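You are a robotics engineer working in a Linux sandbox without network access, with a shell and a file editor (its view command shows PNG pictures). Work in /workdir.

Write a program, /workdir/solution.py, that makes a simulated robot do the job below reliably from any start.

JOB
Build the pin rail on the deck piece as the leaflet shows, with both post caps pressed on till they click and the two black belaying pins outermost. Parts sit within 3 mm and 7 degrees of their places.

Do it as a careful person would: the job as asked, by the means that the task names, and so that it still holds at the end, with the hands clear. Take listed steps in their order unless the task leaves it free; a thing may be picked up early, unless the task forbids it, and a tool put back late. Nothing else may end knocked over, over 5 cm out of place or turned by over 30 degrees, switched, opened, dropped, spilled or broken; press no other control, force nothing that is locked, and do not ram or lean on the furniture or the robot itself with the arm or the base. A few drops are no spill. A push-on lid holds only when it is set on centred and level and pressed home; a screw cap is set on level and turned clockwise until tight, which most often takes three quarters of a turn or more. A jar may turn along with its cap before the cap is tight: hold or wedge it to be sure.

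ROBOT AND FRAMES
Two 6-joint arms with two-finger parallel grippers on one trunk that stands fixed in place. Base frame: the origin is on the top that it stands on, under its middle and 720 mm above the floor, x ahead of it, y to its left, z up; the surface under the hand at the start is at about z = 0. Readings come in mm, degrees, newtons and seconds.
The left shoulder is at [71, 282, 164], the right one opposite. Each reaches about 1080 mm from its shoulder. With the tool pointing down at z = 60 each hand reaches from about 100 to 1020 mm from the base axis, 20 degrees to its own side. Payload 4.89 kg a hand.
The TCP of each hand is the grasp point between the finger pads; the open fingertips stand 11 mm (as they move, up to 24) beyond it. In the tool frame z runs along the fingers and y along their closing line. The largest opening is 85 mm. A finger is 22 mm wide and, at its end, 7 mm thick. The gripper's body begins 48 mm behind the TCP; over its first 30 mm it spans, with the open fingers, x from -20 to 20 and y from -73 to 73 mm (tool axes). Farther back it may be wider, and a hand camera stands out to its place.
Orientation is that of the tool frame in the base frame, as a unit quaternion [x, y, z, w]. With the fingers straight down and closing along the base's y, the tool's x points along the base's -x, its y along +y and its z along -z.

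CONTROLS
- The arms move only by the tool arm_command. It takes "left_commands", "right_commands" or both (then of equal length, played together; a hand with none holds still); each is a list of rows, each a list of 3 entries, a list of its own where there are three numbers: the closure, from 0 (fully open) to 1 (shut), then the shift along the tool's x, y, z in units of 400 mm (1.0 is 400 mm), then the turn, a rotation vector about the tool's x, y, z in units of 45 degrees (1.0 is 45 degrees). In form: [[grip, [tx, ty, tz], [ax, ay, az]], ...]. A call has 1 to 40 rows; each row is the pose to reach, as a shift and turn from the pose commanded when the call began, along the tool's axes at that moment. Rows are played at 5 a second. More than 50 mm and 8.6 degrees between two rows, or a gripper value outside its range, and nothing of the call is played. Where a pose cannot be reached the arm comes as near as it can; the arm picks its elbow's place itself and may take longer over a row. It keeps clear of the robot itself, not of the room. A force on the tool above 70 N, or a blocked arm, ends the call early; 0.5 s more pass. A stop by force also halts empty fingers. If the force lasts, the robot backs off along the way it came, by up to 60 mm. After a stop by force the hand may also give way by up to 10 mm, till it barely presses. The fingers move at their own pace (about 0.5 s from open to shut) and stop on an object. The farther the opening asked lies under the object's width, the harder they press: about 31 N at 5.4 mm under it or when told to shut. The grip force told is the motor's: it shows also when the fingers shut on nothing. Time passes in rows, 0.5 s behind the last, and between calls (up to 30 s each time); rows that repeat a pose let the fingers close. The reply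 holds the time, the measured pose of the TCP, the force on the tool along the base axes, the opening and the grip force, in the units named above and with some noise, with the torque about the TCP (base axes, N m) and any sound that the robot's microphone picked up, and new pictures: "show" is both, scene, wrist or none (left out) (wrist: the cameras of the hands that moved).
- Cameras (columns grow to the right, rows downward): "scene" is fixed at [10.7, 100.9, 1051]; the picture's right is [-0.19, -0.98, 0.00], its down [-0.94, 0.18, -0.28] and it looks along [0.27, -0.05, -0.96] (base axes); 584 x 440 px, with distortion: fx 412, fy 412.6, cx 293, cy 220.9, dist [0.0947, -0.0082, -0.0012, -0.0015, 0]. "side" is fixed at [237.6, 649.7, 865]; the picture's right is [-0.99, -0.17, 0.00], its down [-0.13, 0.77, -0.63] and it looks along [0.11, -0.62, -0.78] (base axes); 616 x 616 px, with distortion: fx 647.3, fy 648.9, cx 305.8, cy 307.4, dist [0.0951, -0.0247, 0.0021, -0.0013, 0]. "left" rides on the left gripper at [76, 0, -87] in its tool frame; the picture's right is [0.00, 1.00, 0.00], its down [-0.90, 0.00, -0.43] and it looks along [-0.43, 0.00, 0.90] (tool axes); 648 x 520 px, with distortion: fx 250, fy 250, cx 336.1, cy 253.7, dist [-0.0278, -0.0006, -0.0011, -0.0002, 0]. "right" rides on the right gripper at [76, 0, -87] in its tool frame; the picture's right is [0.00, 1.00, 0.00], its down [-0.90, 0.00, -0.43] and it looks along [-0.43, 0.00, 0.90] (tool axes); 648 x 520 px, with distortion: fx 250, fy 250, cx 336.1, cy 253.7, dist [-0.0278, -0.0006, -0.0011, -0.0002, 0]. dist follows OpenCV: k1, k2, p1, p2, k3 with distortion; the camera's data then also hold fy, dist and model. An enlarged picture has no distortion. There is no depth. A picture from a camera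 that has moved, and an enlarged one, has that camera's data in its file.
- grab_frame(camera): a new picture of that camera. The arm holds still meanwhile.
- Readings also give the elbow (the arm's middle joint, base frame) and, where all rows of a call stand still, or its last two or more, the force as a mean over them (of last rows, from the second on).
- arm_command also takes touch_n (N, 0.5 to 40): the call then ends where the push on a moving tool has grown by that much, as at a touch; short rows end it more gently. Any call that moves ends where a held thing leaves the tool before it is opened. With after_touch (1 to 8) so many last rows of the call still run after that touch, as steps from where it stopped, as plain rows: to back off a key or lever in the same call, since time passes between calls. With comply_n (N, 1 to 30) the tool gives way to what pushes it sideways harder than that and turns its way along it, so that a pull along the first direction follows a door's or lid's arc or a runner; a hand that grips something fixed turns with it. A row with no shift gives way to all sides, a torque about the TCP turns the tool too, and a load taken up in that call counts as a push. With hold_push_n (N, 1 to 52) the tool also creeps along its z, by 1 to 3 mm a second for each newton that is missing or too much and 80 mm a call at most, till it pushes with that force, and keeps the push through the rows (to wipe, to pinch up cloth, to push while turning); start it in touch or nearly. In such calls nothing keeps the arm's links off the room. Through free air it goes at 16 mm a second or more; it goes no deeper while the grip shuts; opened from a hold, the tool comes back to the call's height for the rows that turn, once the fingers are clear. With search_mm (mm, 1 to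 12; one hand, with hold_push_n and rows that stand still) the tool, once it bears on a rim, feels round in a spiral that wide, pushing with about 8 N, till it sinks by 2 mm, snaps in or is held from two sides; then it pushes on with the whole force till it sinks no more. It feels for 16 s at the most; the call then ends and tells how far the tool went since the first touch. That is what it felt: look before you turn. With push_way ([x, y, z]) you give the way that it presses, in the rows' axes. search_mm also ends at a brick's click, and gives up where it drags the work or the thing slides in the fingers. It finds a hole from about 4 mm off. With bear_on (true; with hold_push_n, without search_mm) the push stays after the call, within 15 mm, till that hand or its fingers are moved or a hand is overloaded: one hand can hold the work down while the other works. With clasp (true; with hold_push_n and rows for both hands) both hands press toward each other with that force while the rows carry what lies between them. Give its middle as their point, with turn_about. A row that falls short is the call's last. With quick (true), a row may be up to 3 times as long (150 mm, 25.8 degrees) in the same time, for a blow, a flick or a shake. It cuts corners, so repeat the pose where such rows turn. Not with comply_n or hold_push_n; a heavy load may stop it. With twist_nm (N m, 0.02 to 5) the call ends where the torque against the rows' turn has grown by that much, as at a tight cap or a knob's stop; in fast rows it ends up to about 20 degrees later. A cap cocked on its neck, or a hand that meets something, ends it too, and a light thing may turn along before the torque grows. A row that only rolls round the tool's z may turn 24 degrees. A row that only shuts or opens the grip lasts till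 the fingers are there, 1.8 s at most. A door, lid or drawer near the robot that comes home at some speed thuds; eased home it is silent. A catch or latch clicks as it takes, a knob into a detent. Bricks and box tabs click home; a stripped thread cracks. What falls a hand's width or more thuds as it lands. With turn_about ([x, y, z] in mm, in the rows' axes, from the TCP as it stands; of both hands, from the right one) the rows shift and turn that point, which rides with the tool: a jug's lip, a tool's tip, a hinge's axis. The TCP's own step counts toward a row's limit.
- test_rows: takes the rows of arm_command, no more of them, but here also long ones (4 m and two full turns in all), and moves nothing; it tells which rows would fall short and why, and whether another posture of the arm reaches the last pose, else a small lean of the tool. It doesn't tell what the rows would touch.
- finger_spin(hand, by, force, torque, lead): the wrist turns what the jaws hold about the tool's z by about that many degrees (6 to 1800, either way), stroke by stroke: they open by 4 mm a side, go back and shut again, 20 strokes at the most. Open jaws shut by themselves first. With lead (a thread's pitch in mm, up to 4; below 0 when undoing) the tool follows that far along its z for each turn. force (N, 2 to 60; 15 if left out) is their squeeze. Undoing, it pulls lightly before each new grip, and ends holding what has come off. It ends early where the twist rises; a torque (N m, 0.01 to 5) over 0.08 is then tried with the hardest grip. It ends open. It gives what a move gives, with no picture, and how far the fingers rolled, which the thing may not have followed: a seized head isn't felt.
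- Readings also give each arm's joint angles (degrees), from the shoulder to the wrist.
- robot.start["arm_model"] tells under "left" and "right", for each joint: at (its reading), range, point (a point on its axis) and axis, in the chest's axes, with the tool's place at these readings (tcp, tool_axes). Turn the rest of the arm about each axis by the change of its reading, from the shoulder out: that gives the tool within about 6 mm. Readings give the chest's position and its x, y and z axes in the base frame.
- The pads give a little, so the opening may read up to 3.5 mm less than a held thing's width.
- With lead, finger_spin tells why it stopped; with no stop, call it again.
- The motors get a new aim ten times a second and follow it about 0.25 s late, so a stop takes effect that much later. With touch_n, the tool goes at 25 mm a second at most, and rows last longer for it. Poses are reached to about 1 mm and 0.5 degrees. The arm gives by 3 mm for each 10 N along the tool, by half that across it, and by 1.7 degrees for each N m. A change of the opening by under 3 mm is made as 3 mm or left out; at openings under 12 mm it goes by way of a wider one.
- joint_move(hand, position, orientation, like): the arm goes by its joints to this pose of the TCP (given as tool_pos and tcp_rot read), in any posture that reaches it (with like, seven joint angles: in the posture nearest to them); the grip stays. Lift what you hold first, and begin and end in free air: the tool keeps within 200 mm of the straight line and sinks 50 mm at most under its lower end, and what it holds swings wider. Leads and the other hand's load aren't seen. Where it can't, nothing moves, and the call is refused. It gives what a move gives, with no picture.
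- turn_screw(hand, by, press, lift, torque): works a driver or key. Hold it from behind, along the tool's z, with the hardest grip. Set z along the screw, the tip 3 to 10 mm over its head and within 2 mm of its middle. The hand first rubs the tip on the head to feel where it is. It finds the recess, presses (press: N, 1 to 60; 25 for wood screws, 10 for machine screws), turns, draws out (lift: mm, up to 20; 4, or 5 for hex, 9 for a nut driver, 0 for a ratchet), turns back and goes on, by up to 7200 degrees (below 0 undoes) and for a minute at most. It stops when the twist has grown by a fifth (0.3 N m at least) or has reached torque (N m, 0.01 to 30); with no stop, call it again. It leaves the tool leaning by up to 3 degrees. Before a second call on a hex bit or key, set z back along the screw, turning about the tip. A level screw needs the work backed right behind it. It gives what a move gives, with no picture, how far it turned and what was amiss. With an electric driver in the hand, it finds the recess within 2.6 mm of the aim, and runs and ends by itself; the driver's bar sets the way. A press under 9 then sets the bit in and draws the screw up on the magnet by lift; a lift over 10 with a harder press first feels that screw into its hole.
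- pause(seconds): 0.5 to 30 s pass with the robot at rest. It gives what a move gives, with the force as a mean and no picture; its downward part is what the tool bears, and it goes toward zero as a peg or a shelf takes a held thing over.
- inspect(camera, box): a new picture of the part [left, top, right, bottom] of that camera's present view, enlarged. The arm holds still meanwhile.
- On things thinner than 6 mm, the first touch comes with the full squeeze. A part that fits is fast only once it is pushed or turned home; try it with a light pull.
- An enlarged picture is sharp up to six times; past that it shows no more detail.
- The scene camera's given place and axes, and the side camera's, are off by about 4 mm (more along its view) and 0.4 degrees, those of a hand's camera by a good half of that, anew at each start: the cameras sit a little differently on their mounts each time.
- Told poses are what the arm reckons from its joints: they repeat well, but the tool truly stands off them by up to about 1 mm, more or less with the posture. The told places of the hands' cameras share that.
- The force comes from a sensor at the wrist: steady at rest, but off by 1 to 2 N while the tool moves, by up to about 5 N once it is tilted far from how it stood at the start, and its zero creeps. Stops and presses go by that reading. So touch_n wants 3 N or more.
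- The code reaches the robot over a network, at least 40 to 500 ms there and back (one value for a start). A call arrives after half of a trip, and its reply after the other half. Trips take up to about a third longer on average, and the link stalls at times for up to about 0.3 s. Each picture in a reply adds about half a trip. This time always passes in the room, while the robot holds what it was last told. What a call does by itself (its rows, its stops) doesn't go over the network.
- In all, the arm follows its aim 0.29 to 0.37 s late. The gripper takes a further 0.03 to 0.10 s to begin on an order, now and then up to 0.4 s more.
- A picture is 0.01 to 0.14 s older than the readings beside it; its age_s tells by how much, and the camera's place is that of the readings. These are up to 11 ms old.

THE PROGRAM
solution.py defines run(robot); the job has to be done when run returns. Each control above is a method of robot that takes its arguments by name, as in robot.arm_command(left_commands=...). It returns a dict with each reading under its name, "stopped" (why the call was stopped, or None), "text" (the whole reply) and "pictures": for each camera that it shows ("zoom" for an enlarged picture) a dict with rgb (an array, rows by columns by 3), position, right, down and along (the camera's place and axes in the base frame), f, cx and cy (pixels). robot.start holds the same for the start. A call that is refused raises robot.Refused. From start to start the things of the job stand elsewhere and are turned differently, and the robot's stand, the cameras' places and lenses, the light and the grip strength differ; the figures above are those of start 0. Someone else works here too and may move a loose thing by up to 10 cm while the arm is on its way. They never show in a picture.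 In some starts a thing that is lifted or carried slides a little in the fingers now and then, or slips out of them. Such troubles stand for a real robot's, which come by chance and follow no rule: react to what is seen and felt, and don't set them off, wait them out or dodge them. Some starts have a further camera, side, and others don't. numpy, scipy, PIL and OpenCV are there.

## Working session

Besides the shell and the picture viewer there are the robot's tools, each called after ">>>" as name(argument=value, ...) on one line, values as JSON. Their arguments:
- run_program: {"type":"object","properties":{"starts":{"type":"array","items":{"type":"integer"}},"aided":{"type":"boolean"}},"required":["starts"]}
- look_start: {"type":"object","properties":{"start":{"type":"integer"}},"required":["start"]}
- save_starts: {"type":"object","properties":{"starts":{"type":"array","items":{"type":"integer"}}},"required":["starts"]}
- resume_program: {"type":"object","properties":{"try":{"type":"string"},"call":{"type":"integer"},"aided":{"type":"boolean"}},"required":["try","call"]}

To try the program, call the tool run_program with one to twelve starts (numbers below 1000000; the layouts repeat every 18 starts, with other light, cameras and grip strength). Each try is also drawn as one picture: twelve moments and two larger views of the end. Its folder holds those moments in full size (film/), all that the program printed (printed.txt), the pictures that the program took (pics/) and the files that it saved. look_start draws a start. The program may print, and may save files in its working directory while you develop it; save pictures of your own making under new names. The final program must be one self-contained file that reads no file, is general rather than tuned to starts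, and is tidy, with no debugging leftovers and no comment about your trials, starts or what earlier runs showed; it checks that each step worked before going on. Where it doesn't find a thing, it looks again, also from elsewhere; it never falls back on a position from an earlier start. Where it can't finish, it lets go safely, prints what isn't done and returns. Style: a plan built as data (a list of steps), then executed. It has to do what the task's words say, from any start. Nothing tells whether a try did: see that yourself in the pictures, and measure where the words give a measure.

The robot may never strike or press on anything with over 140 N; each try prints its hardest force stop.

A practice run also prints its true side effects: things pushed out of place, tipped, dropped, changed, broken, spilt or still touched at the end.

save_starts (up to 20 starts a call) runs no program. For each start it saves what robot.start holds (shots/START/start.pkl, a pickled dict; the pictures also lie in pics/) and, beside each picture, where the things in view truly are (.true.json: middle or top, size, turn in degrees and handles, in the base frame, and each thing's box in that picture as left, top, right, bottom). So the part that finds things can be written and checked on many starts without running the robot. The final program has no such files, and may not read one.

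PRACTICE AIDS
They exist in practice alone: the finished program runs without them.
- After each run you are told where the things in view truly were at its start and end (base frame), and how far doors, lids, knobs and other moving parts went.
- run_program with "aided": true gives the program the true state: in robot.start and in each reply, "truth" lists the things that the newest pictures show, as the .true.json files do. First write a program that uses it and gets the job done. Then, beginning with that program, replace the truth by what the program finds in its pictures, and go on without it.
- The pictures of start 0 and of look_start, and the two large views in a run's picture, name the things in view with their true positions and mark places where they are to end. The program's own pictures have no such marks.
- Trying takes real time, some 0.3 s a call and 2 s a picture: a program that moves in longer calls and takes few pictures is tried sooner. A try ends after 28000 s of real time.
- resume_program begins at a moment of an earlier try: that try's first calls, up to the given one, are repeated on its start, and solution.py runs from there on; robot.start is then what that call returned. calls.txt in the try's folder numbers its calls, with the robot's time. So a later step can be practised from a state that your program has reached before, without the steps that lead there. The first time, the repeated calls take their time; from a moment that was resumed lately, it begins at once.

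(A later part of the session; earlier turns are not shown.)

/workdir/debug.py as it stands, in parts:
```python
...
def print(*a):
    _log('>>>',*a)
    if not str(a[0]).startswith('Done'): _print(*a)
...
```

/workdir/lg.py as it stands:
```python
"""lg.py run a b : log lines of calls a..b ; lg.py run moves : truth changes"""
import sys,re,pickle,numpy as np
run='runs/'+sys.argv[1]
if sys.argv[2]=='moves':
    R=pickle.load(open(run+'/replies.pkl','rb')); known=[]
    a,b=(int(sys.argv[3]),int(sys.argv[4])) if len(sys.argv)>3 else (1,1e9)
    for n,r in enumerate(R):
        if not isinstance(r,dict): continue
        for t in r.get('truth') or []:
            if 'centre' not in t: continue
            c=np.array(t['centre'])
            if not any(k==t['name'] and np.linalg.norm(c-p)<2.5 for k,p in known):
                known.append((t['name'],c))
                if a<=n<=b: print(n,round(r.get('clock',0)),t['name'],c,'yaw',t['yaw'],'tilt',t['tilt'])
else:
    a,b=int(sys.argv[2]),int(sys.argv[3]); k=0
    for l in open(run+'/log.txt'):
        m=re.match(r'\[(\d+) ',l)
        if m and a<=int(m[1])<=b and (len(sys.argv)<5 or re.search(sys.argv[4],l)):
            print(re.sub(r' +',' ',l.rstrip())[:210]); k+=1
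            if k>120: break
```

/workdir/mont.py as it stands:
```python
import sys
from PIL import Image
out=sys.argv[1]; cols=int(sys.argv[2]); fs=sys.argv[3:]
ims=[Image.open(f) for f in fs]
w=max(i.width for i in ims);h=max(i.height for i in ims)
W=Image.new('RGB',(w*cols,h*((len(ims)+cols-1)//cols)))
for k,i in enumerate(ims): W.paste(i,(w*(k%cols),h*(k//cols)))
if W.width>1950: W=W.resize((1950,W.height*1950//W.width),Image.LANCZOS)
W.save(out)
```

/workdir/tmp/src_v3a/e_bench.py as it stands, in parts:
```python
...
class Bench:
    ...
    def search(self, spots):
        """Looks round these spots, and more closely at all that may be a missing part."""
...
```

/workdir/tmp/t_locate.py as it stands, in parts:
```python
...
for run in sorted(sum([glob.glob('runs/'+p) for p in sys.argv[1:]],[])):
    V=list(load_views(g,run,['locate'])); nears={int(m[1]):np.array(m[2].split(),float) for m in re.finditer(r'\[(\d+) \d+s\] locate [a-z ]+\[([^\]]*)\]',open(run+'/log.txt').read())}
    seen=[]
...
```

>>> run_program(starts=[2,4,8,9,10,11,12,13,14,16,21,35], aided=true)

```text
start 2: the program ran to its end; ended at 736 s after 415 calls; force stops 0; side effects: none; picture: runs/019_start2/film.png
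truly, at the start (base frame, mm): bitt post middle [390.0, 125.0, 60.0], turned -90.0 degrees; bitt post middle [390.0, 180.0, 60.0], turned -90.0 degrees; pin rail middle [202.0, -171.0, 13.0], turned -85.0 degrees; iron belaying pin middle [395.0, -280.0, 40.0], turned -90.0 degrees; wooden belaying pin middle [395.0, -225.0, 40.0], turned -90.0 degrees; wooden belaying pin middle [330.0, -225.0, 40.0], turned -90.0 degrees; wooden belaying pin middle [330.0, -280.0, 40.0], turned -90.0 degrees; wooden belaying pin middle [265.0, -280.0, 40.0], turned -90.0 degrees; iron belaying pin middle [265.0, -225.0, 40.0], turned -90.0 degrees; post cap middle [220.0, 142.0, 21.0], turned 147.0 degrees; post cap middle [319.0, 205.0, 21.0], turned 45.0 degrees; pin rail leaflet middle [611.0, -38.0, 133.0], turned -92.0 degrees; deck piece middle [330.0, -50.0, 22.0], turned -90.0 degrees; pin rail board middle [340.0, -50.0, 16.0], turned -90.0 degrees
truly, at the end (base frame, mm): bitt post middle [330.0, -154.0, 71.0], turned -90.0 degrees; bitt post middle [330.0, 54.0, 71.0], turned -90.0 degrees; pin rail middle [331.0, -50.0, 107.0], turned -90.0 degrees; iron belaying pin middle [331.0, -120.0, 113.0], turned -30.0 degrees; wooden belaying pin middle [331.0, -92.0, 113.0], turned -30.0 degrees; wooden belaying pin middle [331.0, -8.0, 113.0], turned -90.0 degrees; wooden belaying pin middle [331.0, -64.0, 113.0], turned -30.0 degrees; wooden belaying pin middle [331.0, -36.0, 113.0], turned -150.0 degrees; iron belaying pin middle [331.0, 20.0, 113.0], turned -150.0 degrees; post cap middle [330.0, 54.0, 126.0], turned 149.0 degrees; post cap middle [330.0, -154.0, 126.0], turned 45.0 degrees; pin rail leaflet middle [611.0, -38.0, 133.0], turned -92.0 degrees
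The pin rail is built.

start 4: the program ran to its end; ended at 610 s after 372 calls; force stops 0; side effects: none; picture: runs/019_start4/film.png
truly, at the start (base frame, mm): bitt post middle [390.0, 175.0, 60.0], turned -90.0 degrees; bitt post middle [390.0, 230.0, 60.0], turned -90.0 degrees; pin rail middle [202.0, 36.0, 15.0], turned 120.0 degrees; iron belaying pin middle [395.0, -230.0, 40.0], turned -90.0 degrees; wooden belaying pin middle [395.0, -175.0, 40.0], turned -90.0 degrees; wooden belaying pin middle [330.0, -175.0, 40.0], turned -90.0 degrees; wooden belaying pin middle [330.0, -230.0, 40.0], turned -90.0 degrees; wooden belaying pin middle [265.0, -230.0, 40.0], turned -90.0 degrees; iron belaying pin middle [265.0, -175.0, 40.0], turned -90.0 degrees; post cap middle [344.0, 274.0, 12.0], turned -67.0 degrees; post cap middle [337.0, 228.0, 21.0], turned 99.0 degrees; pin rail leaflet middle [613.0, -18.0, 133.0], turned -87.0 degrees; deck piece middle [330.0, 0.0, 22.0], turned -90.0 degrees
truly, at the end (base frame, mm): bitt post middle [330.0, -104.0, 71.0], turned -90.0 degrees; bitt post middle [330.0, 104.0, 71.0], turned -90.0 degrees; pin rail middle [330.0, 0.0, 107.0], turned 90.0 degrees; iron belaying pin middle [331.0, -70.0, 113.0], turned -154.0 degrees; wooden belaying pin middle [331.0, -42.0, 113.0], turned -149.0 degrees; wooden belaying pin middle [330.0, 14.0, 113.0], turned -89.0 degrees; wooden belaying pin middle [331.0, -14.0, 113.0], turned -29.0 degrees; wooden belaying pin middle [330.0, 42.0, 113.0], turned -149.0 degrees; iron belaying pin middle [330.0, 70.0, 113.0], turned -30.0 degrees; post cap middle [330.0, 104.0, 126.0], turned -92.0 degrees; post cap middle [330.0, -104.0, 126.0],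 turned 104.0 degrees; pin rail leaflet middle [613.0, -18.0, 133.0], turned -87.0 degrees
Trouble with 'set the left cap': the cap slipped out of the fingers
The pin rail is built.

start 8: the program ran to its end; ended at 844 s after 402 calls; force stops 0; side effects: none; picture: runs/019_start8/film.png
truly, at the start (base frame, mm): bitt post middle [390.0, 175.0, 60.0], turned -90.0 degrees; bitt post middle [390.0, 230.0, 60.0], turned -90.0 degrees; pin rail middle [202.0, 4.0, 14.0], turned -66.0 degrees; iron belaying pin middle [395.0, -230.0, 40.0], turned -90.0 degrees; wooden belaying pin middle [395.0, -175.0, 40.0], turned -90.0 degrees; wooden belaying pin middle [330.0, -175.0, 40.0], turned -90.0 degrees; wooden belaying pin middle [330.0, -230.0, 40.0], turned -90.0 degrees; wooden belaying pin middle [265.0, -230.0, 40.0], turned -90.0 degrees; iron belaying pin middle [265.0, -175.0, 40.0], turned -90.0 degrees; post cap middle [298.0, 271.0, 12.0], turned 166.0 degrees; post cap middle [203.0, 253.0, 12.0], turned -159.0 degrees; pin rail leaflet middle [628.0, -81.0, 133.0], turned -91.0 degrees; deck piece middle [330.0, 0.0, 22.0], turned -90.0 degrees; pin rail board middle [340.0, 0.0, 16.0], turned -90.0 degrees
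truly, at the end (base frame, mm): bitt post middle [330.0, -104.0, 71.0], turned -90.0 degrees; bitt post middle [330.0, 104.0, 71.0], turned -90.0 degrees; pin rail middle [331.0, -1.0, 107.0], turned -90.0 degrees; iron belaying pin middle [331.0, -71.0, 113.0], turned -11.0 degrees; wooden belaying pin middle [330.0, -43.0, 113.0], turned -30.0 degrees; wooden belaying pin middle [331.0, 13.0, 113.0], turned 149.0 degrees; wooden belaying pin middle [331.0, -15.0, 113.0], turned -151.0 degrees; wooden belaying pin middle [330.0, 41.0, 113.0], turned -149.0 degrees; iron belaying pin middle [330.0, 69.0, 113.0], turned -29.0 degrees; post cap middle [330.0, -104.0, 126.0], turned -105.0 degrees; post cap middle [330.0, 104.0, 126.0], turned -162.0 degrees; pin rail leaflet middle [628.0, -81.0, 133.0], turned -91.0 degrees
The pin rail is built.

start 9: the program ran to its end; ended at 802 s after 374 calls; force stops 0; side effects: none; picture: runs/019_start9/film.png
truly, at the start (base frame, mm): bitt post middle [390.0, 175.0, 60.0], turned -90.0 degrees; bitt post middle [390.0, 230.0, 60.0], turned -90.0 degrees; pin rail middle [238.0, 85.0, 16.0], turned 80.0 degrees; iron belaying pin middle [395.0, -230.0, 40.0], turned -90.0 degrees; wooden belaying pin middle [395.0, -175.0, 40.0], turned -90.0 degrees; wooden belaying pin middle [330.0, -175.0, 40.0], turned -90.0 degrees; wooden belaying pin middle [330.0, -230.0, 40.0], turned -90.0 degrees; wooden belaying pin middle [265.0, -230.0, 40.0], turned -90.0 degrees; iron belaying pin middle [265.0, -175.0, 40.0], turned -90.0 degrees; post cap middle [366.0, 275.0, 12.0], turned 73.0 degrees; post cap middle [271.0, 257.0, 21.0], turned 50.0 degrees; pin rail leaflet middle [616.0, 3.0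, 133.0], turned -86.0 degrees; deck piece middle [330.0, 0.0, 22.0], turned -90.0 degrees
truly, at the end (base frame, mm): bitt post middle [330.0, -104.0, 71.0], turned -90.0 degrees; bitt post middle [330.0, 104.0, 71.0], turned -90.0 degrees; pin rail middle [330.0, -1.0, 107.0], turned -90.0 degrees; iron belaying pin middle [330.0, -71.0, 113.0], turned -150.0 degrees; wooden belaying pin middle [330.0, -43.0, 113.0], turned -30.0 degrees; wooden belaying pin middle [330.0, 13.0, 113.0], turned 29.0 degrees; wooden belaying pin middle [330.0, -15.0, 113.0], turned -30.0 degrees; wooden belaying pin middle [330.0, 41.0, 113.0], turned -29.0 degrees; iron belaying pin middle [330.0, 69.0, 113.0], turned -30.0 degrees; post cap middle [330.0, 104.0, 126.0], turned -16.0 degrees; post cap middle [330.0, -104.0, 126.0], turned 47.0 degrees; pin rail leaflet middle [616.0, 3.0, 133.0], turned -86.0 degrees
The pin rail is built.

start 10: the program ran to its end; ended at 604 s after 374 calls; force stops 0; side effects: none; picture: runs/019_start10/film.png
truly, at the start (base frame, mm): bitt post middle [390.0, 275.0, 60.0], turned -90.0 degrees; bitt post middle [390.0, 330.0, 60.0], turned -90.0 degrees; pin rail middle [213.0, 97.0, 16.0], turned -64.0 degrees; iron belaying pin middle [395.0, -130.0, 40.0], turned -90.0 degrees; wooden belaying pin middle [395.0, -75.0, 40.0], turned -90.0 degrees; wooden belaying pin middle [330.0, -75.0, 40.0], turned -90.0 degrees; wooden belaying pin middle [330.0, -130.0, 40.0], turned -90.0 degrees; wooden belaying pin middle [265.0, -130.0, 40.0], turned -90.0 degrees; iron belaying pin middle [265.0, -75.0, 40.0], turned -90.0 degrees; post cap middle [229.0, 244.0, 21.0], turned 15.0 degrees; post cap middle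 [250.0, 308.0, 21.0], turned 99.0 degrees; pin rail leaflet middle [620.0, 157.0, 133.0], turned -90.0 degrees; deck piece middle [330.0, 100.0, 22.0], turned -90.0 degrees; pin rail board middle [340.0, 100.0, 16.0], turned -90.0 degrees
truly, at the end (base frame, mm): bitt post middle [330.0, -4.0, 71.0], turned -90.0 degrees; bitt post middle [330.0, 204.0, 71.0], turned -90.0 degrees; pin rail middle [330.0, 100.0, 107.0], turned -90.0 degrees; iron belaying pin middle [330.0, 170.0, 113.0], turned -150.0 degrees; wooden belaying pin middle [330.0, 58.0, 113.0], turned -30.0 degrees; wooden belaying pin middle [330.0, 86.0, 113.0], turned 30.0 degrees; wooden belaying pin middle [330.0, 142.0, 113.0], turned -150.0 degrees; wooden belaying pin middle [330.0, 114.0, 113.0], turned -30.0 degrees; iron belaying pin middle [330.0, 30.0, 113.0], turned -151.0 degrees; post cap middle [330.0, -4.0, 126.0], turned 15.0 degrees; post cap middle [330.0, 204.0, 126.0], turned 101.0 degrees; pin rail leaflet middle [620.0, 157.0, 133.0], turned -90.0 degrees
The pin rail is built.

start 11: the program ran to its end; ended at 901 s after 462 calls; force stops 0; side effects: none; picture: runs/019_start11/film.png
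truly, at the start (base frame, mm): bitt post middle [390.0, 175.0, 60.0], turned -90.0 degrees; bitt post middle [390.0, 230.0, 60.0], turned -90.0 degrees; pin rail middle [243.0, 0.0, 16.0], turned -90.0 degrees; iron belaying pin middle [395.0, -230.0, 40.0], turned -90.0 degrees; wooden belaying pin middle [395.0, -175.0, 40.0], turned -90.0 degrees; wooden belaying pin middle [330.0, -175.0, 40.0], turned -90.0 degrees; wooden belaying pin middle [330.0, -230.0, 40.0], turned -90.0 degrees; wooden belaying pin middle [265.0, -230.0, 40.0], turned -90.0 degrees; iron belaying pin middle [265.0, -175.0, 40.0], turned -90.0 degrees; post cap middle [287.0, 189.0, 21.0], turned 71.0 degrees; post cap middle [447.0, 244.0, 21.0], turned -65.0 degrees; pin rail leaflet middle [612.0, 30.0, 133.0], turned -94.0 degrees; deck piece middle [330.0, 0.0, 22.0], turned -90.0 degrees; pin rail board middle [340.0, 0.0, 16.0], turned -90.0 degrees
truly, at the end (base frame, mm): bitt post middle [331.0, -104.0, 71.0], turned -90.0 degrees; bitt post middle [330.0, 104.0, 71.0], turned -90.0 degrees; pin rail middle [330.0, 0.0, 107.0], turned 90.0 degrees; iron belaying pin middle [330.0, -69.0, 113.0], turned -151.0 degrees; wooden belaying pin middle [330.0, -42.0, 113.0], turned -12.0 degrees; wooden belaying pin middle [330.0, 14.0, 113.0], turned -90.0 degrees; wooden belaying pin middle [331.0, -14.0, 113.0], turned -150.0 degrees; wooden belaying pin middle [330.0, 42.0, 113.0], turned 173.0 degrees; iron belaying pin middle [330.0, 71.0, 113.0], turned -150.0 degrees; post cap middle [330.0, 104.0, 126.0], turned 72.0 degrees; post cap middle [331.0, -104.0, 126.0], turned -72.0 degrees
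The pin rail is built.

start 12: the program ran to its end; ended at 794 s after 414 calls; force stops 0; side effects: none; picture: runs/019_start12/film.png
truly, at the start (base frame, mm): bitt post middle [340.0, 125.0, 60.0], turned -90.0 degrees; bitt post middle [340.0, 180.0, 60.0], turned -90.0 degrees; pin rail middle [155.0, -32.0, 15.0], turned -116.0 degrees; iron belaying pin middle [345.0, -280.0, 40.0], turned -90.0 degrees; wooden belaying pin middle [345.0, -225.0, 40.0], turned -90.0 degrees; wooden belaying pin middle [280.0, -225.0, 40.0], turned -90.0 degrees; wooden belaying pin middle [280.0, -280.0, 40.0], turned -90.0 degrees; wooden belaying pin middle [215.0, -280.0, 40.0], turned -90.0 degrees; iron belaying pin middle [215.0, -225.0, 40.0], turned -90.0 degrees; post cap middle [169.0, 204.0, 21.0], turned -121.0 degrees; post cap middle [153.0, 161.0, 12.0], turned 95.0 degrees; pin rail leaflet middle [575.0, -56.0, 133.0], turned -90.0 degrees; deck piece middle [280.0, -50.0, 22.0], turned -90.0 degrees; pin rail board middle [290.0, -50.0, 16.0], turned -90.0 degrees
truly, at the end (base frame, mm): bitt post middle [280.0, -154.0, 71.0], turned -90.0 degrees; bitt post middle [280.0, 54.0, 71.0], turned -90.0 degrees; pin rail middle [281.0, -51.0, 107.0], turned -90.0 degrees; iron belaying pin middle [280.0, -121.0, 113.0], turned -30.0 degrees; wooden belaying pin middle [281.0, -93.0, 113.0], turned 3.0 degrees; wooden belaying pin middle [281.0, -36.0, 113.0], turned -176.0 degrees; wooden belaying pin middle [280.0, -65.0, 113.0], turned -150.0 degrees; wooden belaying pin middle [281.0, -9.0, 113.0], turned 150.0 degrees; iron belaying pin middle [281.0, 19.0, 113.0], turned -30.0 degrees; post cap middle [280.0, -154.0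, 126.0], turned -120.0 degrees; post cap middle [280.0, 54.0, 126.0], turned 92.0 degrees; pin rail leaflet middle [575.0, -56.0, 133.0], turned -90.0 degrees
The pin rail is built.

start 13: the program ran to its end; ended at 752 s after 389 calls; force stops 0; side effects: none; picture: runs/019_start13/film.png
truly, at the start (base frame, mm): bitt post middle [340.0, 225.0, 60.0], turned -90.0 degrees; bitt post middle [340.0, 280.0, 60.0], turned -90.0 degrees; pin rail middle [156.0, 40.0, 15.0], turned -61.0 degrees; iron belaying pin middle [345.0, -180.0, 40.0], turned -90.0 degrees; wooden belaying pin middle [345.0, -125.0, 40.0], turned -90.0 degrees; wooden belaying pin middle [280.0, -125.0, 40.0], turned -90.0 degrees; wooden belaying pin middle [280.0, -180.0, 40.0], turned -90.0 degrees; wooden belaying pin middle [215.0, -180.0, 40.0], turned -90.0 degrees; iron belaying pin middle [215.0, -125.0, 40.0], turned -90.0 degrees; post cap middle [209.0, 207.0, 21.0], turned -34.0 degrees; post cap middle [260.0, 221.0, 21.0], turned -177.0 degrees; pin rail leaflet middle [554.0, -16.0, 133.0], turned -86.0 degrees
truly, at the end (base frame, mm): bitt post middle [280.0, -54.0, 71.0], turned -90.0 degrees; bitt post middle [280.0, 154.0, 71.0], turned -90.0 degrees; pin rail middle [281.0, 50.0, 107.0], turned -90.0 degrees; iron belaying pin middle [281.0, 120.0, 113.0], turned -150.0 degrees; wooden belaying pin middle [281.0, 8.0, 113.0], turned -31.0 degrees; wooden belaying pin middle [281.0, 36.0, 113.0], turned -90.0 degrees; wooden belaying pin middle [281.0, 92.0, 113.0], turned -30.0 degrees; wooden belaying pin middle [281.0, 64.0, 113.0], turned -150.0 degrees; iron belaying pin middle [281.0, -20.0, 113.0], turned -29.0 degrees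; post cap middle [280.0, -54.0, 126.0], turned -34.0 degrees; post cap middle [280.0, 154.0, 126.0], turned -151.0 degrees; pin rail leaflet middle [554.0, -16.0, 133.0], turned -86.0 degrees
The pin rail is built.

start 14: the program ran to its end; ended at 998 s after 497 calls; force stops 0; side effects: none; picture: runs/019_start14/film.png
truly, at the start (base frame, mm): bitt post middle [390.0, 275.0, 60.0], turned -90.0 degrees; bitt post middle [390.0, 330.0, 60.0], turned -90.0 degrees; pin rail middle [219.0, 134.0, 16.0], turned -73.0 degrees; iron belaying pin middle [395.0, -130.0, 40.0], turned -90.0 degrees; wooden belaying pin middle [395.0, -75.0, 40.0], turned -90.0 degrees; wooden belaying pin middle [330.0, -75.0, 40.0], turned -90.0 degrees; wooden belaying pin middle [330.0, -130.0, 40.0], turned -90.0 degrees; wooden belaying pin middle [265.0, -130.0, 40.0], turned -90.0 degrees; iron belaying pin middle [265.0, -75.0, 40.0], turned -90.0 degrees; post cap middle [201.0, 334.0, 12.0], turned -120.0 degrees; post cap middle [277.0, 287.0, 21.0], turned -8.0 degrees; pin rail leaflet middle [622.0, -16.0, 133.0], turned -88.0 degrees; deck piece middle [330.0, 100.0, 22.0], turned -90.0 degrees; pin rail board middle [340.0, 100.0, 16.0], turned -90.0 degrees
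truly, at the end (base frame, mm): bitt post middle [331.0, -4.0, 71.0], turned -90.0 degrees; bitt post middle [331.0, 204.0, 71.0], turned -90.0 degrees; pin rail middle [331.0, 100.0, 107.0], turned -90.0 degrees; iron belaying pin middle [331.0, 170.0, 113.0], turned -162.0 degrees; wooden belaying pin middle [331.0, 58.0, 113.0], turned -30.0 degrees; wooden belaying pin middle [331.0, 86.0, 113.0], turned 149.0 degrees; wooden belaying pin middle [331.0, 142.0, 113.0], turned -150.0 degrees; wooden belaying pin middle [331.0, 114.0, 113.0], turned -149.0 degrees; iron belaying pin middle [331.0, 30.0, 113.0], turned -87.0 degrees; post cap middle [331.0, 204.0, 126.0], turned -90.0 degrees; post cap middle [331.0, -4.0, 126.0], turned -14.0 degrees; pin rail leaflet middle [622.0, -16.0, 133.0], turned -88.0 degrees
Trouble with 'set a black pin in hole 1': the black pin does not go into its seat
The pin rail is built.

start 16: the program ran to its end; ended at 652 s after 378 calls; force stops 0; side effects: none; picture: runs/019_start16/film.png
truly, at the start (base frame, mm): bitt post middle [340.0, 225.0, 60.0], turned -90.0 degrees; bitt post middle [340.0, 280.0, 60.0], turned -90.0 degrees; pin rail middle [193.0, 50.0, 16.0], turned -90.0 degrees; iron belaying pin middle [345.0, -180.0, 40.0], turned -90.0 degrees; wooden belaying pin middle [345.0, -125.0, 40.0], turned -90.0 degrees; wooden belaying pin middle [280.0, -125.0, 40.0], turned -90.0 degrees; wooden belaying pin middle [280.0, -180.0, 40.0], turned -90.0 degrees; wooden belaying pin middle [215.0, -180.0, 40.0], turned -90.0 degrees; iron belaying pin middle [215.0, -125.0, 40.0], turned -90.0 degrees; post cap middle [182.0, 264.0, 21.0], turned -3.0 degrees; post cap middle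 [426.0, 312.0, 12.0], turned 80.0 degrees; pin rail leaflet middle [569.0, 87.0, 133.0], turned -91.0 degrees
truly, at the end (base frame, mm): bitt post middle [280.0, -54.0, 71.0], turned -90.0 degrees; bitt post middle [280.0, 154.0, 71.0], turned -90.0 degrees; pin rail middle [280.0, 50.0, 107.0], turned 90.0 degrees; iron belaying pin middle [280.0, 120.0, 113.0], turned -149.0 degrees; wooden belaying pin middle [280.0, 8.0, 113.0], turned -151.0 degrees; wooden belaying pin middle [281.0, 35.0, 113.0], turned -90.0 degrees; wooden belaying pin middle [280.0, 92.0, 113.0], turned -30.0 degrees; wooden belaying pin middle [280.0, 64.0, 113.0], turned -30.0 degrees; iron belaying pin middle [280.0, -20.0, 113.0], turned -150.0 degrees; post cap middle [280.0, 154.0, 126.0], turned 27.0 degrees; post cap middle [280.0, -54.0, 126.0], turned 45.0 degrees
The pin rail is built.

start 21: the program ran to its end; ended at 842 s after 485 calls; force stops 0; side effects: none; picture: runs/019_start21/film.png
truly, at the start (base frame, mm): bitt post middle [290.0, 175.0, 60.0], turned -90.0 degrees; bitt post middle [290.0, 230.0, 60.0], turned -90.0 degrees; pin rail middle [141.0, 90.0, 16.0], turned 88.0 degrees; iron belaying pin middle [295.0, -230.0, 40.0], turned -90.0 degrees; wooden belaying pin middle [295.0, -175.0, 40.0], turned -90.0 degrees; wooden belaying pin middle [230.0, -175.0, 40.0], turned -90.0 degrees; wooden belaying pin middle [230.0, -230.0, 40.0], turned -90.0 degrees; wooden belaying pin middle [165.0, -230.0, 40.0], turned -90.0 degrees; iron belaying pin middle [165.0, -175.0, 40.0], turned -90.0 degrees; post cap middle [225.0, 190.0, 21.0], turned 137.0 degrees; post cap middle [251.0, 274.0, 12.0], turned -141.0 degrees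; pin rail leaflet middle [531.0, -27.0, 133.0], turned -91.0 degrees
truly, at the end (base frame, mm): bitt post middle [230.0, -104.0, 71.0], turned -90.0 degrees; bitt post middle [230.0, 104.0, 71.0], turned -90.0 degrees; pin rail middle [230.0, -1.0, 107.0], turned 90.0 degrees; iron belaying pin middle [231.0, 70.0, 113.0], turned -31.0 degrees; wooden belaying pin middle [230.0, -43.0, 113.0], turned -30.0 degrees; wooden belaying pin middle [231.0, -15.0, 113.0], turned -91.0 degrees; wooden belaying pin middle [231.0, 13.0, 113.0], turned 0.0 degrees; wooden belaying pin middle [231.0, 41.0, 113.0], turned -31.0 degrees; iron belaying pin middle [230.0, -70.0, 113.0], turned -151.0 degrees; post cap middle [230.0, -104.0, 126.0], turned 134.0 degrees; post cap middle [230.0, 104.0, 126.0], turned 134.0 degrees; pin rail leaflet middle [531.0, -27.0, 133.0], turned -91.0 degrees
The pin rail is built.

start 35: the program ran to its end; ended at 920 s after 440 calls; force stops 0; side effects: none; picture: runs/019_start35/film.png
truly, at the start (base frame, mm): bitt post middle [290.0, 225.0, 60.0], turned -90.0 degrees; bitt post middle [290.0, 280.0, 60.0], turned -90.0 degrees; pin rail middle [101.0, 43.0, 11.0], turned 89.0 degrees; iron belaying pin middle [295.0, -180.0, 40.0], turned -90.0 degrees; wooden belaying pin middle [295.0, -125.0, 40.0], turned -90.0 degrees; wooden belaying pin middle [230.0, -125.0, 40.0], turned -90.0 degrees; wooden belaying pin middle [230.0, -180.0, 40.0], turned -90.0 degrees; wooden belaying pin middle [165.0, -180.0, 40.0], turned -90.0 degrees; iron belaying pin middle [165.0, -125.0, 40.0], turned -90.0 degrees; post cap middle [249.0, 307.0, 21.0], turned -45.0 degrees; post cap middle [116.0, 216.0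, 21.0], turned 102.0 degrees; pin rail leaflet middle [505.0, 73.0, 133.0], turned -92.0 degrees
truly, at the end (base frame, mm): bitt post middle [231.0, -55.0, 71.0], turned -90.0 degrees; bitt post middle [231.0, 153.0, 71.0], turned -90.0 degrees; pin rail middle [231.0, 49.0, 107.0], turned 90.0 degrees; iron belaying pin middle [231.0, 119.0, 113.0], turned -150.0 degrees; wooden belaying pin middle [231.0, 7.0, 113.0], turned -151.0 degrees; wooden belaying pin middle [231.0, 35.0, 113.0], turned -91.0 degrees; wooden belaying pin middle [231.0, 91.0, 113.0], turned -30.0 degrees; wooden belaying pin middle [231.0, 63.0, 113.0], turned -150.0 degrees; iron belaying pin middle [231.0, -21.0, 113.0], turned -29.0 degrees; post cap middle [231.0, -55.0, 126.0], turned -45.0 degrees; post cap middle [231.0, 153.0, 126.0], turned 126.0 degrees
The pin rail is built.
```

```bash
cd /workdir; cp -r src tmp/src_v3b; cat > odd.py <<'E'
"""odd.py runglob : log lines that point at retries or weak fits"""
import sys,re,glob
for run in sorted(sum([glob.glob('runs/'+p) for p in sys.argv[1:]],[])):
    out=[]; held=0; F=0; cpu=''
    for l in open(run+'/log.txt'):
        l=re.sub(r' +',' ',l.rstrip()); q=re.search(r' q (\d\.\d\d)',l); q=float(q[1]) if q else 1
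        if re.search(r'\] held ',l): held+=1
        if '>>> Done' in l:
            if held>1: out.append(l+f' after {held} measures')
            held=0
        elif '] cpu' in l: cpu=l.split()[-1][:3]
        elif ('>>>' in l and 'is built' not in l) or 'REFUSED' in l or 'Traceback' in l or 'thud' in l or (q<.72 and 'misfit lower' not in l and 'misfit measure' not in l) or l.endswith('None'): out.append(l[:150])
    print('==',run[5:],'cpu',cpu); print(*out[:14],sep='\n',end='\n' if out else '')
E
python3 odd.py '019*'
```

```text
== 019_start10 cpu 70.
[106 162s] rim q 0.00 [ 0. -0. 0.] [-0. -0. 0.]
[259 391s] >>> Done: set a wooden pin in hole 2 after 2 measures
[368 590s] >>> Done: set a black pin in hole 6 after 2 measures
== 019_start11 cpu 90.
[125 226s] rim q 0.00 [ 0. -0. -0.] [0. 0. 0.]
[131 244s] rim q 0.00 [ 0. -0. 0.] [ 0. 0. -0.]
[146 284s] rim q 0.00 [0. 0. 0.] [-0. -0. 0.]
[161 321s] rim q 0.00 [0. 0. 0.] [ 0. -0. 0.]
[177 361s] rim q 0.00 [-0. 0. 0.] [0. 0. 0.]
[194 391s] >>> Done: lay the rail after 5 measures
[301 575s] >>> Done: set a black pin in hole 1 after 2 measures
[421 816s] >>> Done: set a wooden pin in hole 5 after 3 measures
[456 886s] >>> Done: set a black pin in hole 6 after 2 measures
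== 019_start12 cpu 74.
[148 244s] rim q 0.00 [-0. 0. -0.] [ 0. -0. -0.]
[287 513s] >>> Done: set a wooden pin in hole 2 after 2 measures
[345 641s] >>> Done: set a wooden pin in hole 4 after 2 measures
[408 776s] >>> Done: set a black pin in hole 6 after 2 measures
== 019_start13 cpu 79.
[110 198s] rim q 0.00 [-0. -0. 0.] [-0. -0. 0.]
[116 210s] rim q 0.00 [0. 0. 0.] [-0. -0. -0.]
[248 449s] >>> Done: set a wooden pin in hole 2 after 2 measures
[287 539s] >>> Done: set a wooden pin in hole 3 after 2 measures
[383 737s] >>> Done: set a black pin in hole 6 after 3 measures
== 019_start14 cpu 93.
[111 201s] rim q 0.00 [ 0. 0. -0.] [ 0. 0. -0.]
[260 485s] misfit shows_at black pin [0.12 0.04] q 0.33
[272 511s] misfit shows_at black pin [ 0.07 -0.42] q 0.27
[287 546s] misfit shows_at black pin [0.18 0.71] q 0.33
[299 572s] misfit shows_at black pin [0.11 0.06] q 0.27
[300 577s] >>> Trouble with 'set a black pin in hole 1': the black pin does not go into its seat
[312 601s] misfit shows_at black pin [0.37 0.17] q 0.60
[336 647s] >>> Done: set a black pin in hole 1 after 7 measures
[491 982s] >>> Done: set a black pin in hole 6 after 4 measures
== 019_start16 cpu 77.
[111 183s] rim q 0.00 [ 0. -0. 0.] [0. 0. 0.]
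[250 420s] >>> Done: set a black pin in hole 1 after 3 measures
== 019_start2 cpu 83.
[117 198s] rim q 0.00 [0. 0. 0.] [-0. -0. -0.]
[123 215s] rim q 0.00 [ 0. -0. 0.] [ 0. -0. 0.]
[143 252s] >>> Done: lay the rail after 2 measures
[249 424s] >>> Done: set a black pin in hole 1 after 2 measures
[295 516s] >>> Done: set a wooden pin in hole 2 after 3 measures
[378 670s] >>> Done: set a wooden pin in hole 5 after 2 measures
== 019_start21 cpu 121
[112 195s] rim q 0.00 [ 0. 0. -0.] [ 0. -0. -0.]
[118 213s] rim q 0.00 [ 0. -0. 0.] [0. 0. 0.]
[135 250s] rim q 0.69 [-0.21 0.13 -0. ] [-0. -0. -0.09]
[135 250s] >>> Done: lay the rail after 2 measures
[188 341s] sight q 0.60 [0.27 0.1 0.03] [-0. 0. -0.]
[188 341s] rim q 0.60 [ 0.01 -0. 0. ] [-0. 0. 0.]
[347 593s] sight q 0.63 [ 0.89 0.94 -0.08] [0.02 0.01 0.17]
[409 729s] >>> Done: set a wooden pin in hole 5 after 3 measures
== 019_start35 cpu 92.
[157 327s] rim q 0.00 [0. 0. 0.] [ 0. 0. -0.]
[328 675s] >>> Done: set a wooden pin in hole 2 after 3 measures
[412 857s] >>> Done: set a wooden pin in hole 5 after 2 measures
== 019_start4 cpu 69.
[112 176s] rim q 0.00 [0. 0. 0.] [-0. 0. 0.]
[157 249s] cmd left 26 [344.4, 148.0, 152.1] F [0.3, 0.6, 0.7] gap 0.0 heard: thud stopped in row 26 (left hand): the held thing left the tool; the co
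[157 249s] >>> Trouble with 'set the left cap': the cap slipped out of the fingers
[177 279s] track cap 0.3s q 0.00 fill 0.00 [344.5 151.1 21.5] err [-0.5 0.1 0.5] inhand [-0.97 0.14 89.83] [ 0.21 0.12 -57.3 ]
== 019_start8 cpu 79.
[111 215s] rim q 0.00 [-0. 0. 0.] [-0. 0. 0.]
[117 234s] rim q 0.00 [-0. 0. 0.] [-0. -0. 0.]
[132 274s] rim q 0.00 [0. 0. 0.] [ 0. -0. 0.]
[147 316s] rim q 0.00 [-0. -0. -0.] [ 0. 0. -0.]
[162 345s] >>> Done: lay the rail after 4 measures
[263 539s] misfit shows_at black pin [ 0.21 -0.66] q 0.67
[374 782s] >>> Done: set a wooden pin in hole 5 after 2 measures
== 019_start9 cpu 75.
[111 222s] rim q 0.00 [0. 0. 0.] [-0. -0. 0.]
[295 612s] >>> Done: set a wooden pin in hole 4 after 2 measures
[344 734s] >>> Done: set a wooden pin in hole 5 after 3 measures
```

```bash
cd /workdir && python3 lg.py 019_start11 108 194 'MOVE|held|track|hover|>>>|misfit|touch_n.: 8|sight' | cut -c1-190| head -70; python3 lg.py 019_start11 moves 108 194 | head -20
```

```text
[109 189s] sight q 1.00 [-0.14 -0.02 0.2 ] [-0.01 -0. -0.04]
[109 189s] misfit shows_at post [0.27 0.04] q 0.99
[109 189s] >>> Done: set the left post
[111 189s] MOVE rail 0.8s SEAT left tool [243.5 -0. 35.2] z[ 0.02 -0. -1. ] x[-0. -1. 0.] grip [-18.8 0. 0. ] z[ 1. -0. -0.] x[ 0. -0. 1.] 26 46 back [-0.02 0. 1. ]
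[114 197s] track rail 0.3s q 1.00 fill 0.82 [243.3 -0.1 16.8] err [ 0.3 -0.1 0.8] inhand [-0.43 0.93 78.21] [57.3 0.13 0.02]
[124 226s] hover 1.1s [330.9 0.2 168. ] z[ 0.01 0.01 -1. ] x[0. 1. 0.01] lean 1
[125 226s] held rail 0.7s q 0.95 fill 0.83 [331.3 -0.3 147.8] err [ 0.3 -0.3 0.8] inhand [-0.86 0.02 20.21] [57.3 0.08 0.13]
[125 226s] sight q 1.00 [-0.02 0.23 0.23] [ 0.01 0. -0.05]
[125 226s] misfit measure rail [ 0.37 -1.12] q 0.55
[130 244s] hover 0.8s [330.7 -0.8 169.4] z[-0. 0. -1.] x[-0. -1. 0.] lean 0
[131 244s] held rail 0.6s q 0.98 fill 0.83 [330.8 -0.1 149.2] err [-0.2 -0.1 1.2] inhand [-0.86 -0.01 20.24] [57.3 0.1 0.06]
[131 244s] sight q 1.00 [-0.07 -0.26 0.22] [-0.01 -0. -0.03]
[137 256s] sight q 0.98 [ 0.85 -0.37 -0.95] [-0.05 -0.22 0.22]
[137 256s] held2 rail 1.1s q 0.99 fill 0.88 [330.9 -0.1 149.2] err [-0.1 -0.1 1.2] inhand [-0.84 -0.12 20.32] [57.3 0.08 0.09]
[145 284s] hover 0.8s [330.8 1. 169.9] z[ 0.02 -0. -1. ] x[-0. 1. -0.] lean 1
[146 284s] held rail 0.7s q 0.96 fill 0.82 [331.4 0.2 149.5] err [0.4 0.2 0.5] inhand [-0.85 -0.09 20.26] [57.3 0.06 0.11]
[146 284s] sight q 1.00 [-0.6 0.42 0.21] [ 0.01 0.01 -0.13]
[152 294s] sight q 0.98 [ 0.08 -0.6 -0.83] [-0.1 -0.17 0.19]
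[152 294s] held2 rail 1.1s q 0.97 fill 0.86 [331.6 0.2 149.4] err [0.6 0.2 0.4] inhand [-0.84 0.15 20.36] [57.3 0.06 0.14]
[160 321s] hover 0.9s [331. -1.1 169.3] z[ 0.02 -0. -1. ] x[-0. -1. -0.] lean 1
[161 321s] held rail 0.6s q 0.96 fill 0.83 [331.3 -0.5 149.1] err [ 0.3 -0.5 1.1] inhand [-0.84 0.19 20.23] [57.3 0.08 0.08]
[161 321s] sight q 1.00 [-0.27 0.2 0.41] [ 0. 0. -0.18]
[168 332s] sight q 0.98 [ 1. -0.05 -0.74] [-0.02 -0.22 0.27]
[168 332s] held2 rail 1.1s q 0.98 fill 0.87 [331.5 -0.6 149. ] err [ 0.5 -0.6 1. ] inhand [-0.83 -0.03 20.33] [57.3 0.08 0.14]
[176 361s] hover 0.8s [331.4 -0.2 169.7] z[ 0.01 0. -1. ] x[-0. 1. 0.] lean 1
[177 361s] held rail 0.6s q 0.95 fill 0.82 [331.8 -0.7 149.7] err [-0.2 0.3 0.7] inhand [-0.86 -0.04 20.26] [57.3 0.05 0.1 ]
[177 361s] sight q 1.00 [-0.89 0.47 0.23] [ 0.01 0.01 -0.18]
[182 368s] sight q 0.99 [-0.93 -0.41 -0.24] [-0.15 -0.01 0.14]
[182 368s] held2 rail 1.2s q 0.96 fill 0.88 [331.9 -0.7 149.6] err [-0.1 0.3 0.6] inhand [-0.84 -0. 20.35] [57.3 0.05 0.17]
[186 377s] hover 0.1s [330.7 0.6 169.5] z[ 0. 0. -1.] x[-0. 1. 0.] lean 0
[190 387s] cmd left 29 {'touch_n': 8} [330.4, 1.0, 128.3] F [-0.4, 0.0, 1.8] gap 26.0 stopped in row 26 (left hand): the force on the tool changed by as muc
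[190 387s] misfit lower rail [0.77 1.12] q 0.81
[191 387s] sight q 0.98 [0.23 0.34 0.28] [ 0.05 0.22 -0.21]
[191 387s] misfit shows_at rail [0.91 0.8 ] q 0.98
[194 391s] sight q 0.94 [-0. 0.81 0.55] [-0.03 0.03 -0.06]
[194 391s] misfit shows_at rail [0.54 0.39] q 0.99
[194 391s] >>> Done: lay the rail
119 208 pin rail [243.   1.  62.] yaw -90.0 tilt 0
122 215 pin rail [266.  -1. 167.] yaw -138.0 tilt 1
123 221 pin rail [304.  -2. 167.] yaw 144.0 tilt 1
124 226 pin rail [331.   0. 147.] yaw 90.0 tilt 1
187 378 pin rail [331.   0. 131.] yaw 90.0 tilt 1
190 387 pin rail [331.   0. 107.] yaw 90.0 tilt 0
```

```bash
cd /workdir && for x in "13 228 248" "13 350 383" "2 262 295" "16 215 250"; do set -- $x; echo == $x; python3 lg.py 019_start$1 $2 $3 'held|hover|>>>|misfit (lower|shows)' | cut -c1-170| head -20; done
```

```text
== 13 228 248
[228 403s] held wooden pin 0.6s q 0.95 fill 0.99 [281.7 7.5 164.4] err [0.7 0.5 0.4] inhand [ 0.35 0.31 63.3 ] [ -0.18 -0.38 -57.29]
[232 416s] hover 0.6s [281. 7.6 197. ] z[ 0. 0. -1.] x[-0.5 -0.87 -0. ] lean 0
[233 416s] held wooden pin 0.5s q 1.00 fill 1.00 [280.6 7.1 164.1] err [-0.4 0.1 0.1] inhand [ 0.38 0.24 63.3 ] [ -0.24 -0.31 -57.29]
[238 426s] held2 wooden pin 1.0s q 0.99 fill 0.99 [280.5 6.9 164.3] err [-0.5 -0.1 0.3] inhand [ 0.48 0.25 63.05] [ -0.14 -0.36 -57.29]
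[242 435s] hover 0.1s [280.6 7.3 196.9] z[ 0. -0. -1.] x[-0.5 -0.87 -0. ] lean 0
[244 444s] misfit lower wooden pin [0.35 0.27] q 0.99
[245 444s] misfit shows_at wooden pin [ 0.12 -0.41] q 0.95
[248 449s] misfit shows_at wooden pin [ 0.17 -0.33] q 1.00
[248 449s] >>> Done: set a wooden pin in hole 2
== 13 350 383
[353 671s] hover 0.6s [280.5 119. 197.5] z[-0. 0.01 -1. ] x[-0.5 -0.86 -0.01] lean 1
[354 671s] held black pin 0.5s q 0.97 fill 0.98 [280.8 119.1 165. ] err [-0.2 0.1 -0. ] inhand [-0.08 -0.44 63.14] [ -0.21 0.52 -57.29]
[359 680s] held2 black pin 1.0s q 0.98 fill 0.95 [280.7 118.8 165.5] err [-0.3 -0.2 0.5] inhand [-0. -0.45 62.6 ] [ 0.24 0.49 -57.29]
[366 702s] hover 0.7s [280.9 119.4 196.7] z[ 0. 0.01 -1. ] x[-0.5 0.87 0. ] lean 0
[367 702s] held black pin 0.5s q 0.92 fill 0.97 [281.4 119.9 164.5] err [0.4 0.9 0.5] inhand [ 0.05 -0.34 62.79] [ -0.05 0.35 -57.29]
[372 712s] held2 black pin 0.9s q 0.95 fill 0.95 [281.4 120. 164.7] err [0.4 1. 0.7] inhand [ 0.15 -0.32 62.6 ] [ -0.02 0.29 -57.3 ]
[376 722s] hover 0.2s [281.4 119.7 196.8] z[ 0. 0.01 -1. ] x[-0.5 0.87 0. ] lean 0
[379 733s] misfit lower black pin [0.29 0.15] q 0.94
[380 733s] misfit shows_at black pin [ 0.7 -0.3] q 0.95
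[383 737s] misfit shows_at black pin [ 0.83 -1.55] q 0.97
[383 737s] >>> Done: set a black pin in hole 6
== 2 262 295
[263 450s] hover 0.9s [330. -91.8 197.2] z[-0. -0. -1.] x[-0.5 -0.87 0. ] lean 0
[264 450s] held wooden pin 0.5s q 1.00 fill 1.00 [330.5 -91.9 164.7] err [0.5 0.1 0.7] inhand [-0.31 0.01 63.22] [ 0.09 -0.02 -57.3 ]
[268 462s] hover 0.6s [330.5 -91. 197.3] z[ 0. 0. -1.] x[-0.5 0.87 0. ] lean 0
[269 462s] held wooden pin 0.5s q 1.00 fill 1.00 [330.7 -90.7 164.8] err [-0.3 0.3 0.8] inhand [-0.11 -0. 62.87] [ 0.14 -0.02 -57.3 ]
[273 468s] held2 wooden pin 1.1s q 0.99 fill 1.00 [330.8 -90.9 164.5] err [0.8 0.1 0.5] inhand [-0.31 -0. 63.23] [ 0.07 -0.01 -57.3 ]
[279 486s] hover 0.6s [329.4 -91.6 197.1] z[-0. 0. -1.] x[-0.5 -0.86 0. ] lean 0
[280 486s] held wooden pin 0.5s q 1.00 fill 1.00 [329.7 -91.5 164.6] err [0.7 0.5 0.6] inhand [-0.29 -0. 63.17] [ 0.08 -0.03 -57.3 ]
[285 494s] held2 wooden pin 0.9s q 0.98 fill 0.99 [329.7 -91.5 164.6] err [0.7 0.5 0.6] inhand [-0.31 0.01 63.2 ] [ 0.08 -0.05 -57.3 ]
[289 503s] hover 0.2s [329.6 -91.8 197.3] z[-0. 0. -1.] x[-0.5 -0.86 -0. ] lean 0
[291 512s] misfit lower wooden pin [ 0.58 -0.37] q 0.98
[292 512s] misfit shows_at wooden pin [ 0.61 -1.38] q 0.94
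[295 516s] misfit shows_at wooden pin [ 0.15 -0.5 ] q 1.00
[295 516s] >>> Done: set a wooden pin in hole 2
== 16 215 250
[216 349s] hover 0.9s [280.7 -21. 198. ] z[-0. 0.01 -1. ] x[-0.5 0.87 0.01] lean 0
[217 349s] held black pin 0.6s q 0.90 fill 0.99 [280.7 -20.3 164.9] err [ 0.7 -0.3 -0.1] inhand [ 0.09 0.25 63.66] [ 0.36 -0.37 -57.29]
[221 361s] hover 0.7s [280.9 -20. 197.6] z[ 0. -0. -1.] x[-0.5 -0.86 0. ] lean 0
[222 361s] held black pin 0.5s q 0.94 fill 0.98 [280.8 -20.7 165.4] err [-0.2 0.3 0.4] inhand [ 0.56 0.49 63.06] [ 0.28 -0.56 -57.29]
[226 368s] held2 black pin 1.0s q 0.91 fill 0.96 [281. -20.6 165.3] err [-0. 0.4 0.3] inhand [ 0.27 0.26 63.18] [ 0.68 -0.3 -57.29]
[232 387s] hover 0.8s [281.6 -21. 197.2] z[-0.01 0.01 -1. ] x[-0.5 0.87 0.01] lean 1
[233 387s] held black pin 0.6s q 0.84 fill 0.98 [280.9 -20.3 164.4] err [-0.1 -0.3 0.4] inhand [ 0.37 0.16 63.18] [ 0.44 -0.25 -57.29]
[238 395s] held2 black pin 1.0s q 0.91 fill 0.96 [280.9 -20.3 164.5] err [-0.1 -0.3 0.5] inhand [ 0.29 0.15 63.1 ] [ 0.65 -0.22 -57.29]
[242 404s] hover 0.1s [281.5 -21.1 197.1] z[-0.01 0.01 -1. ] x[-0.5 0.87 0.01] lean 1
[246 416s] misfit lower black pin [0.54 0.28] q 0.92
[247 416s] misfit shows_at black pin [0.1 0.63] q 1.00
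[250 420s] misfit shows_at black pin [0.08 0.54] q 0.98
[250 420s] >>> Done: set a black pin in hole 1
```

```bash
cd /workdir && python3 mont.py tmp/m.jpg 3 runs/019_start14/o*_{260,312,336}_seated.jpg runs/019_start8/o*_263_seated.jpg runs/019_start4/o*_177_track.jpg runs/019_start21/o*_188_sight.jpg; python3 lg.py 019_start14 245 336 'held|hover|>>>|misfit (lower|shows)|MOVE' | cut -c1-150 | head -50
```

```text
[246 454s] hover 0.6s [330.6 29.2 196.8] z[-0. -0. -1.] x[-0.5 0.86 -0. ] lean 0
[247 454s] held black pin 0.5s q 0.96 fill 1.00 [330.4 29.4 164. ] err [ 0.4 -0.6 0. ] inhand [-0.22 -0.11 63.38] [ 0.12 0.07 -57.3 ]
[252 464s] held2 black pin 0.9s q 0.98 fill 0.99 [330.4 29.5 164.2] err [ 0.4 -0.5 0.2] inhand [-0.21 -0.1 63.16] [ 0.42 0.04 -57.29]
[256 474s] hover 0.1s [330.4 29.6 196.9] z[ 0. -0. -1.] x[-0.5 0.86 -0. ] lean 0
[259 485s] misfit lower black pin [0.37 0.24] q 0.98
[260 485s] misfit shows_at black pin [0.12 0.04] q 0.33
[262 489s] held black pin 0.6s q 0.96 fill 1.00 [330.9 30.1 164.8] err [-0.1 0.1 0.8] inhand [-0.12 -0.07 63.21] [ 0.18 0.01 -57.3 ]
[266 495s] held2 black pin 1.0s q 0.93 fill 0.98 [331. 30. 164.7] err [-0. 0. 0.7] inhand [-0.23 -0.07 63.31] [ 0.26 0.03 -57.3 ]
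[269 501s] hover 0.1s [331.2 29.8 197.5] z[-0.01 0.01 -1. ] x[-0.5 0.87 0.01] lean 1
[271 511s] misfit lower black pin [0.24 0.18] q 0.93
[272 511s] misfit shows_at black pin [ 0.07 -0.42] q 0.27
[274 515s] held black pin 0.5s q 0.92 fill 1.00 [331.2 30. 164.6] err [0.2 0. 0.6] inhand [-0.13 -0.03 63.23] [ 0.13 -0.05 -57.3 ]
[279 525s] held2 black pin 1.1s q 0.95 fill 0.99 [331.2 30.1 164.7] err [0.2 0.1 0.7] inhand [-0.2 -0.01 63.1 ] [ 0.43 -0.03 -57.29]
[283 535s] hover 0.2s [331.2 30.1 197.3] z[ 0. -0. -1.] x[-0.5 0.86 -0. ] lean 0
[286 546s] misfit lower black pin [1.03 0.23] q 0.94
[287 546s] misfit shows_at black pin [0.18 0.71] q 0.33
[289 551s] held black pin 0.6s q 0.92 fill 1.00 [331.2 29.7 165.2] err [ 0.2 -0.3 0.2] inhand [-0.1 -0.02 63.14] [ 0.21 -0.04 -57.3 ]
[293 557s] held2 black pin 1.0s q 0.90 fill 0.99 [331.4 29.5 164.9] err [ 0.4 -0.5 -0.1] inhand [-0.22 -0.02 63.41] [ 0.09 0.02 -57.3 ]
[296 563s] hover 0.1s [331.5 29.4 197.8] z[-0.01 0.01 -1. ] x[-0.5 0.86 0.01] lean 1
[298 572s] misfit lower black pin [ 0.5 -0.13] q 0.86
[299 572s] misfit shows_at black pin [0.11 0.06] q 0.27
[300 577s] >>> Trouble with 'set a black pin in hole 1': the black pin does not go into its seat
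[305 588s] hover 0.6s [264.6 -75.1 114.9] z[-0.01 0. -1. ] x[-1. 0. 0.01] lean 0
[306 588s] held black pin 0.6s q 0.86 fill 0.97 [264.6 -75.4 82.1] err [ 0.6 -0.4 0.1] inhand [-0.04 -0.19 63.24] [ -0. 0.24 -57.3 ]
[307 588s] hover 0.0s [264.7 -75.4 114.9] z[-0.01 0. -1. ] x[-1. 0. 0.01] lean 0
[311 601s] misfit lower black pin [ 0.17 -0.14] q 0.84
[312 601s] misfit shows_at black pin [0.37 0.17] q 0.60
[315 606s] misfit shows_at black pin [ 0.21 -0.13] q 1.00
[317 606s] MOVE black pin 0.8s SEAT left tool [264.9 -75.2 72.4] z[-0. -0. -1.] x[-0.87 -0.5 0. ] grip [-0. -0. 63.3] z[ 0. 0. -1.] x[-0.87 -0.5 -0. ]
[328 631s] hover 0.7s [330.7 29.6 198. ] z[-0. 0. -1.] x[-0.5 -0.87 -0. ] lean 0
[329 631s] held black pin 0.5s q 0.90 fill 0.97 [330.6 29.7 164.5] err [ 0.6 0.7 -0.5] inhand [-0.56 0.57 63.81] [ 0.22 -0.63 -57.29]
[330 631s] hover 0.0s [330.7 29.2 197.8] z[-0. -0. -1.] x[-0.5 -0.87 0. ] lean 0
[332 642s] misfit lower black pin [ 0.54 -0.46] q 0.89
[333 642s] misfit shows_at black pin [ 0.63 -0.68] q 0.89
[336 647s] misfit shows_at black pin [ 0.47 -0.21] q 1.00
[336 647s] >>> Done: set a black pin in hole 1
```

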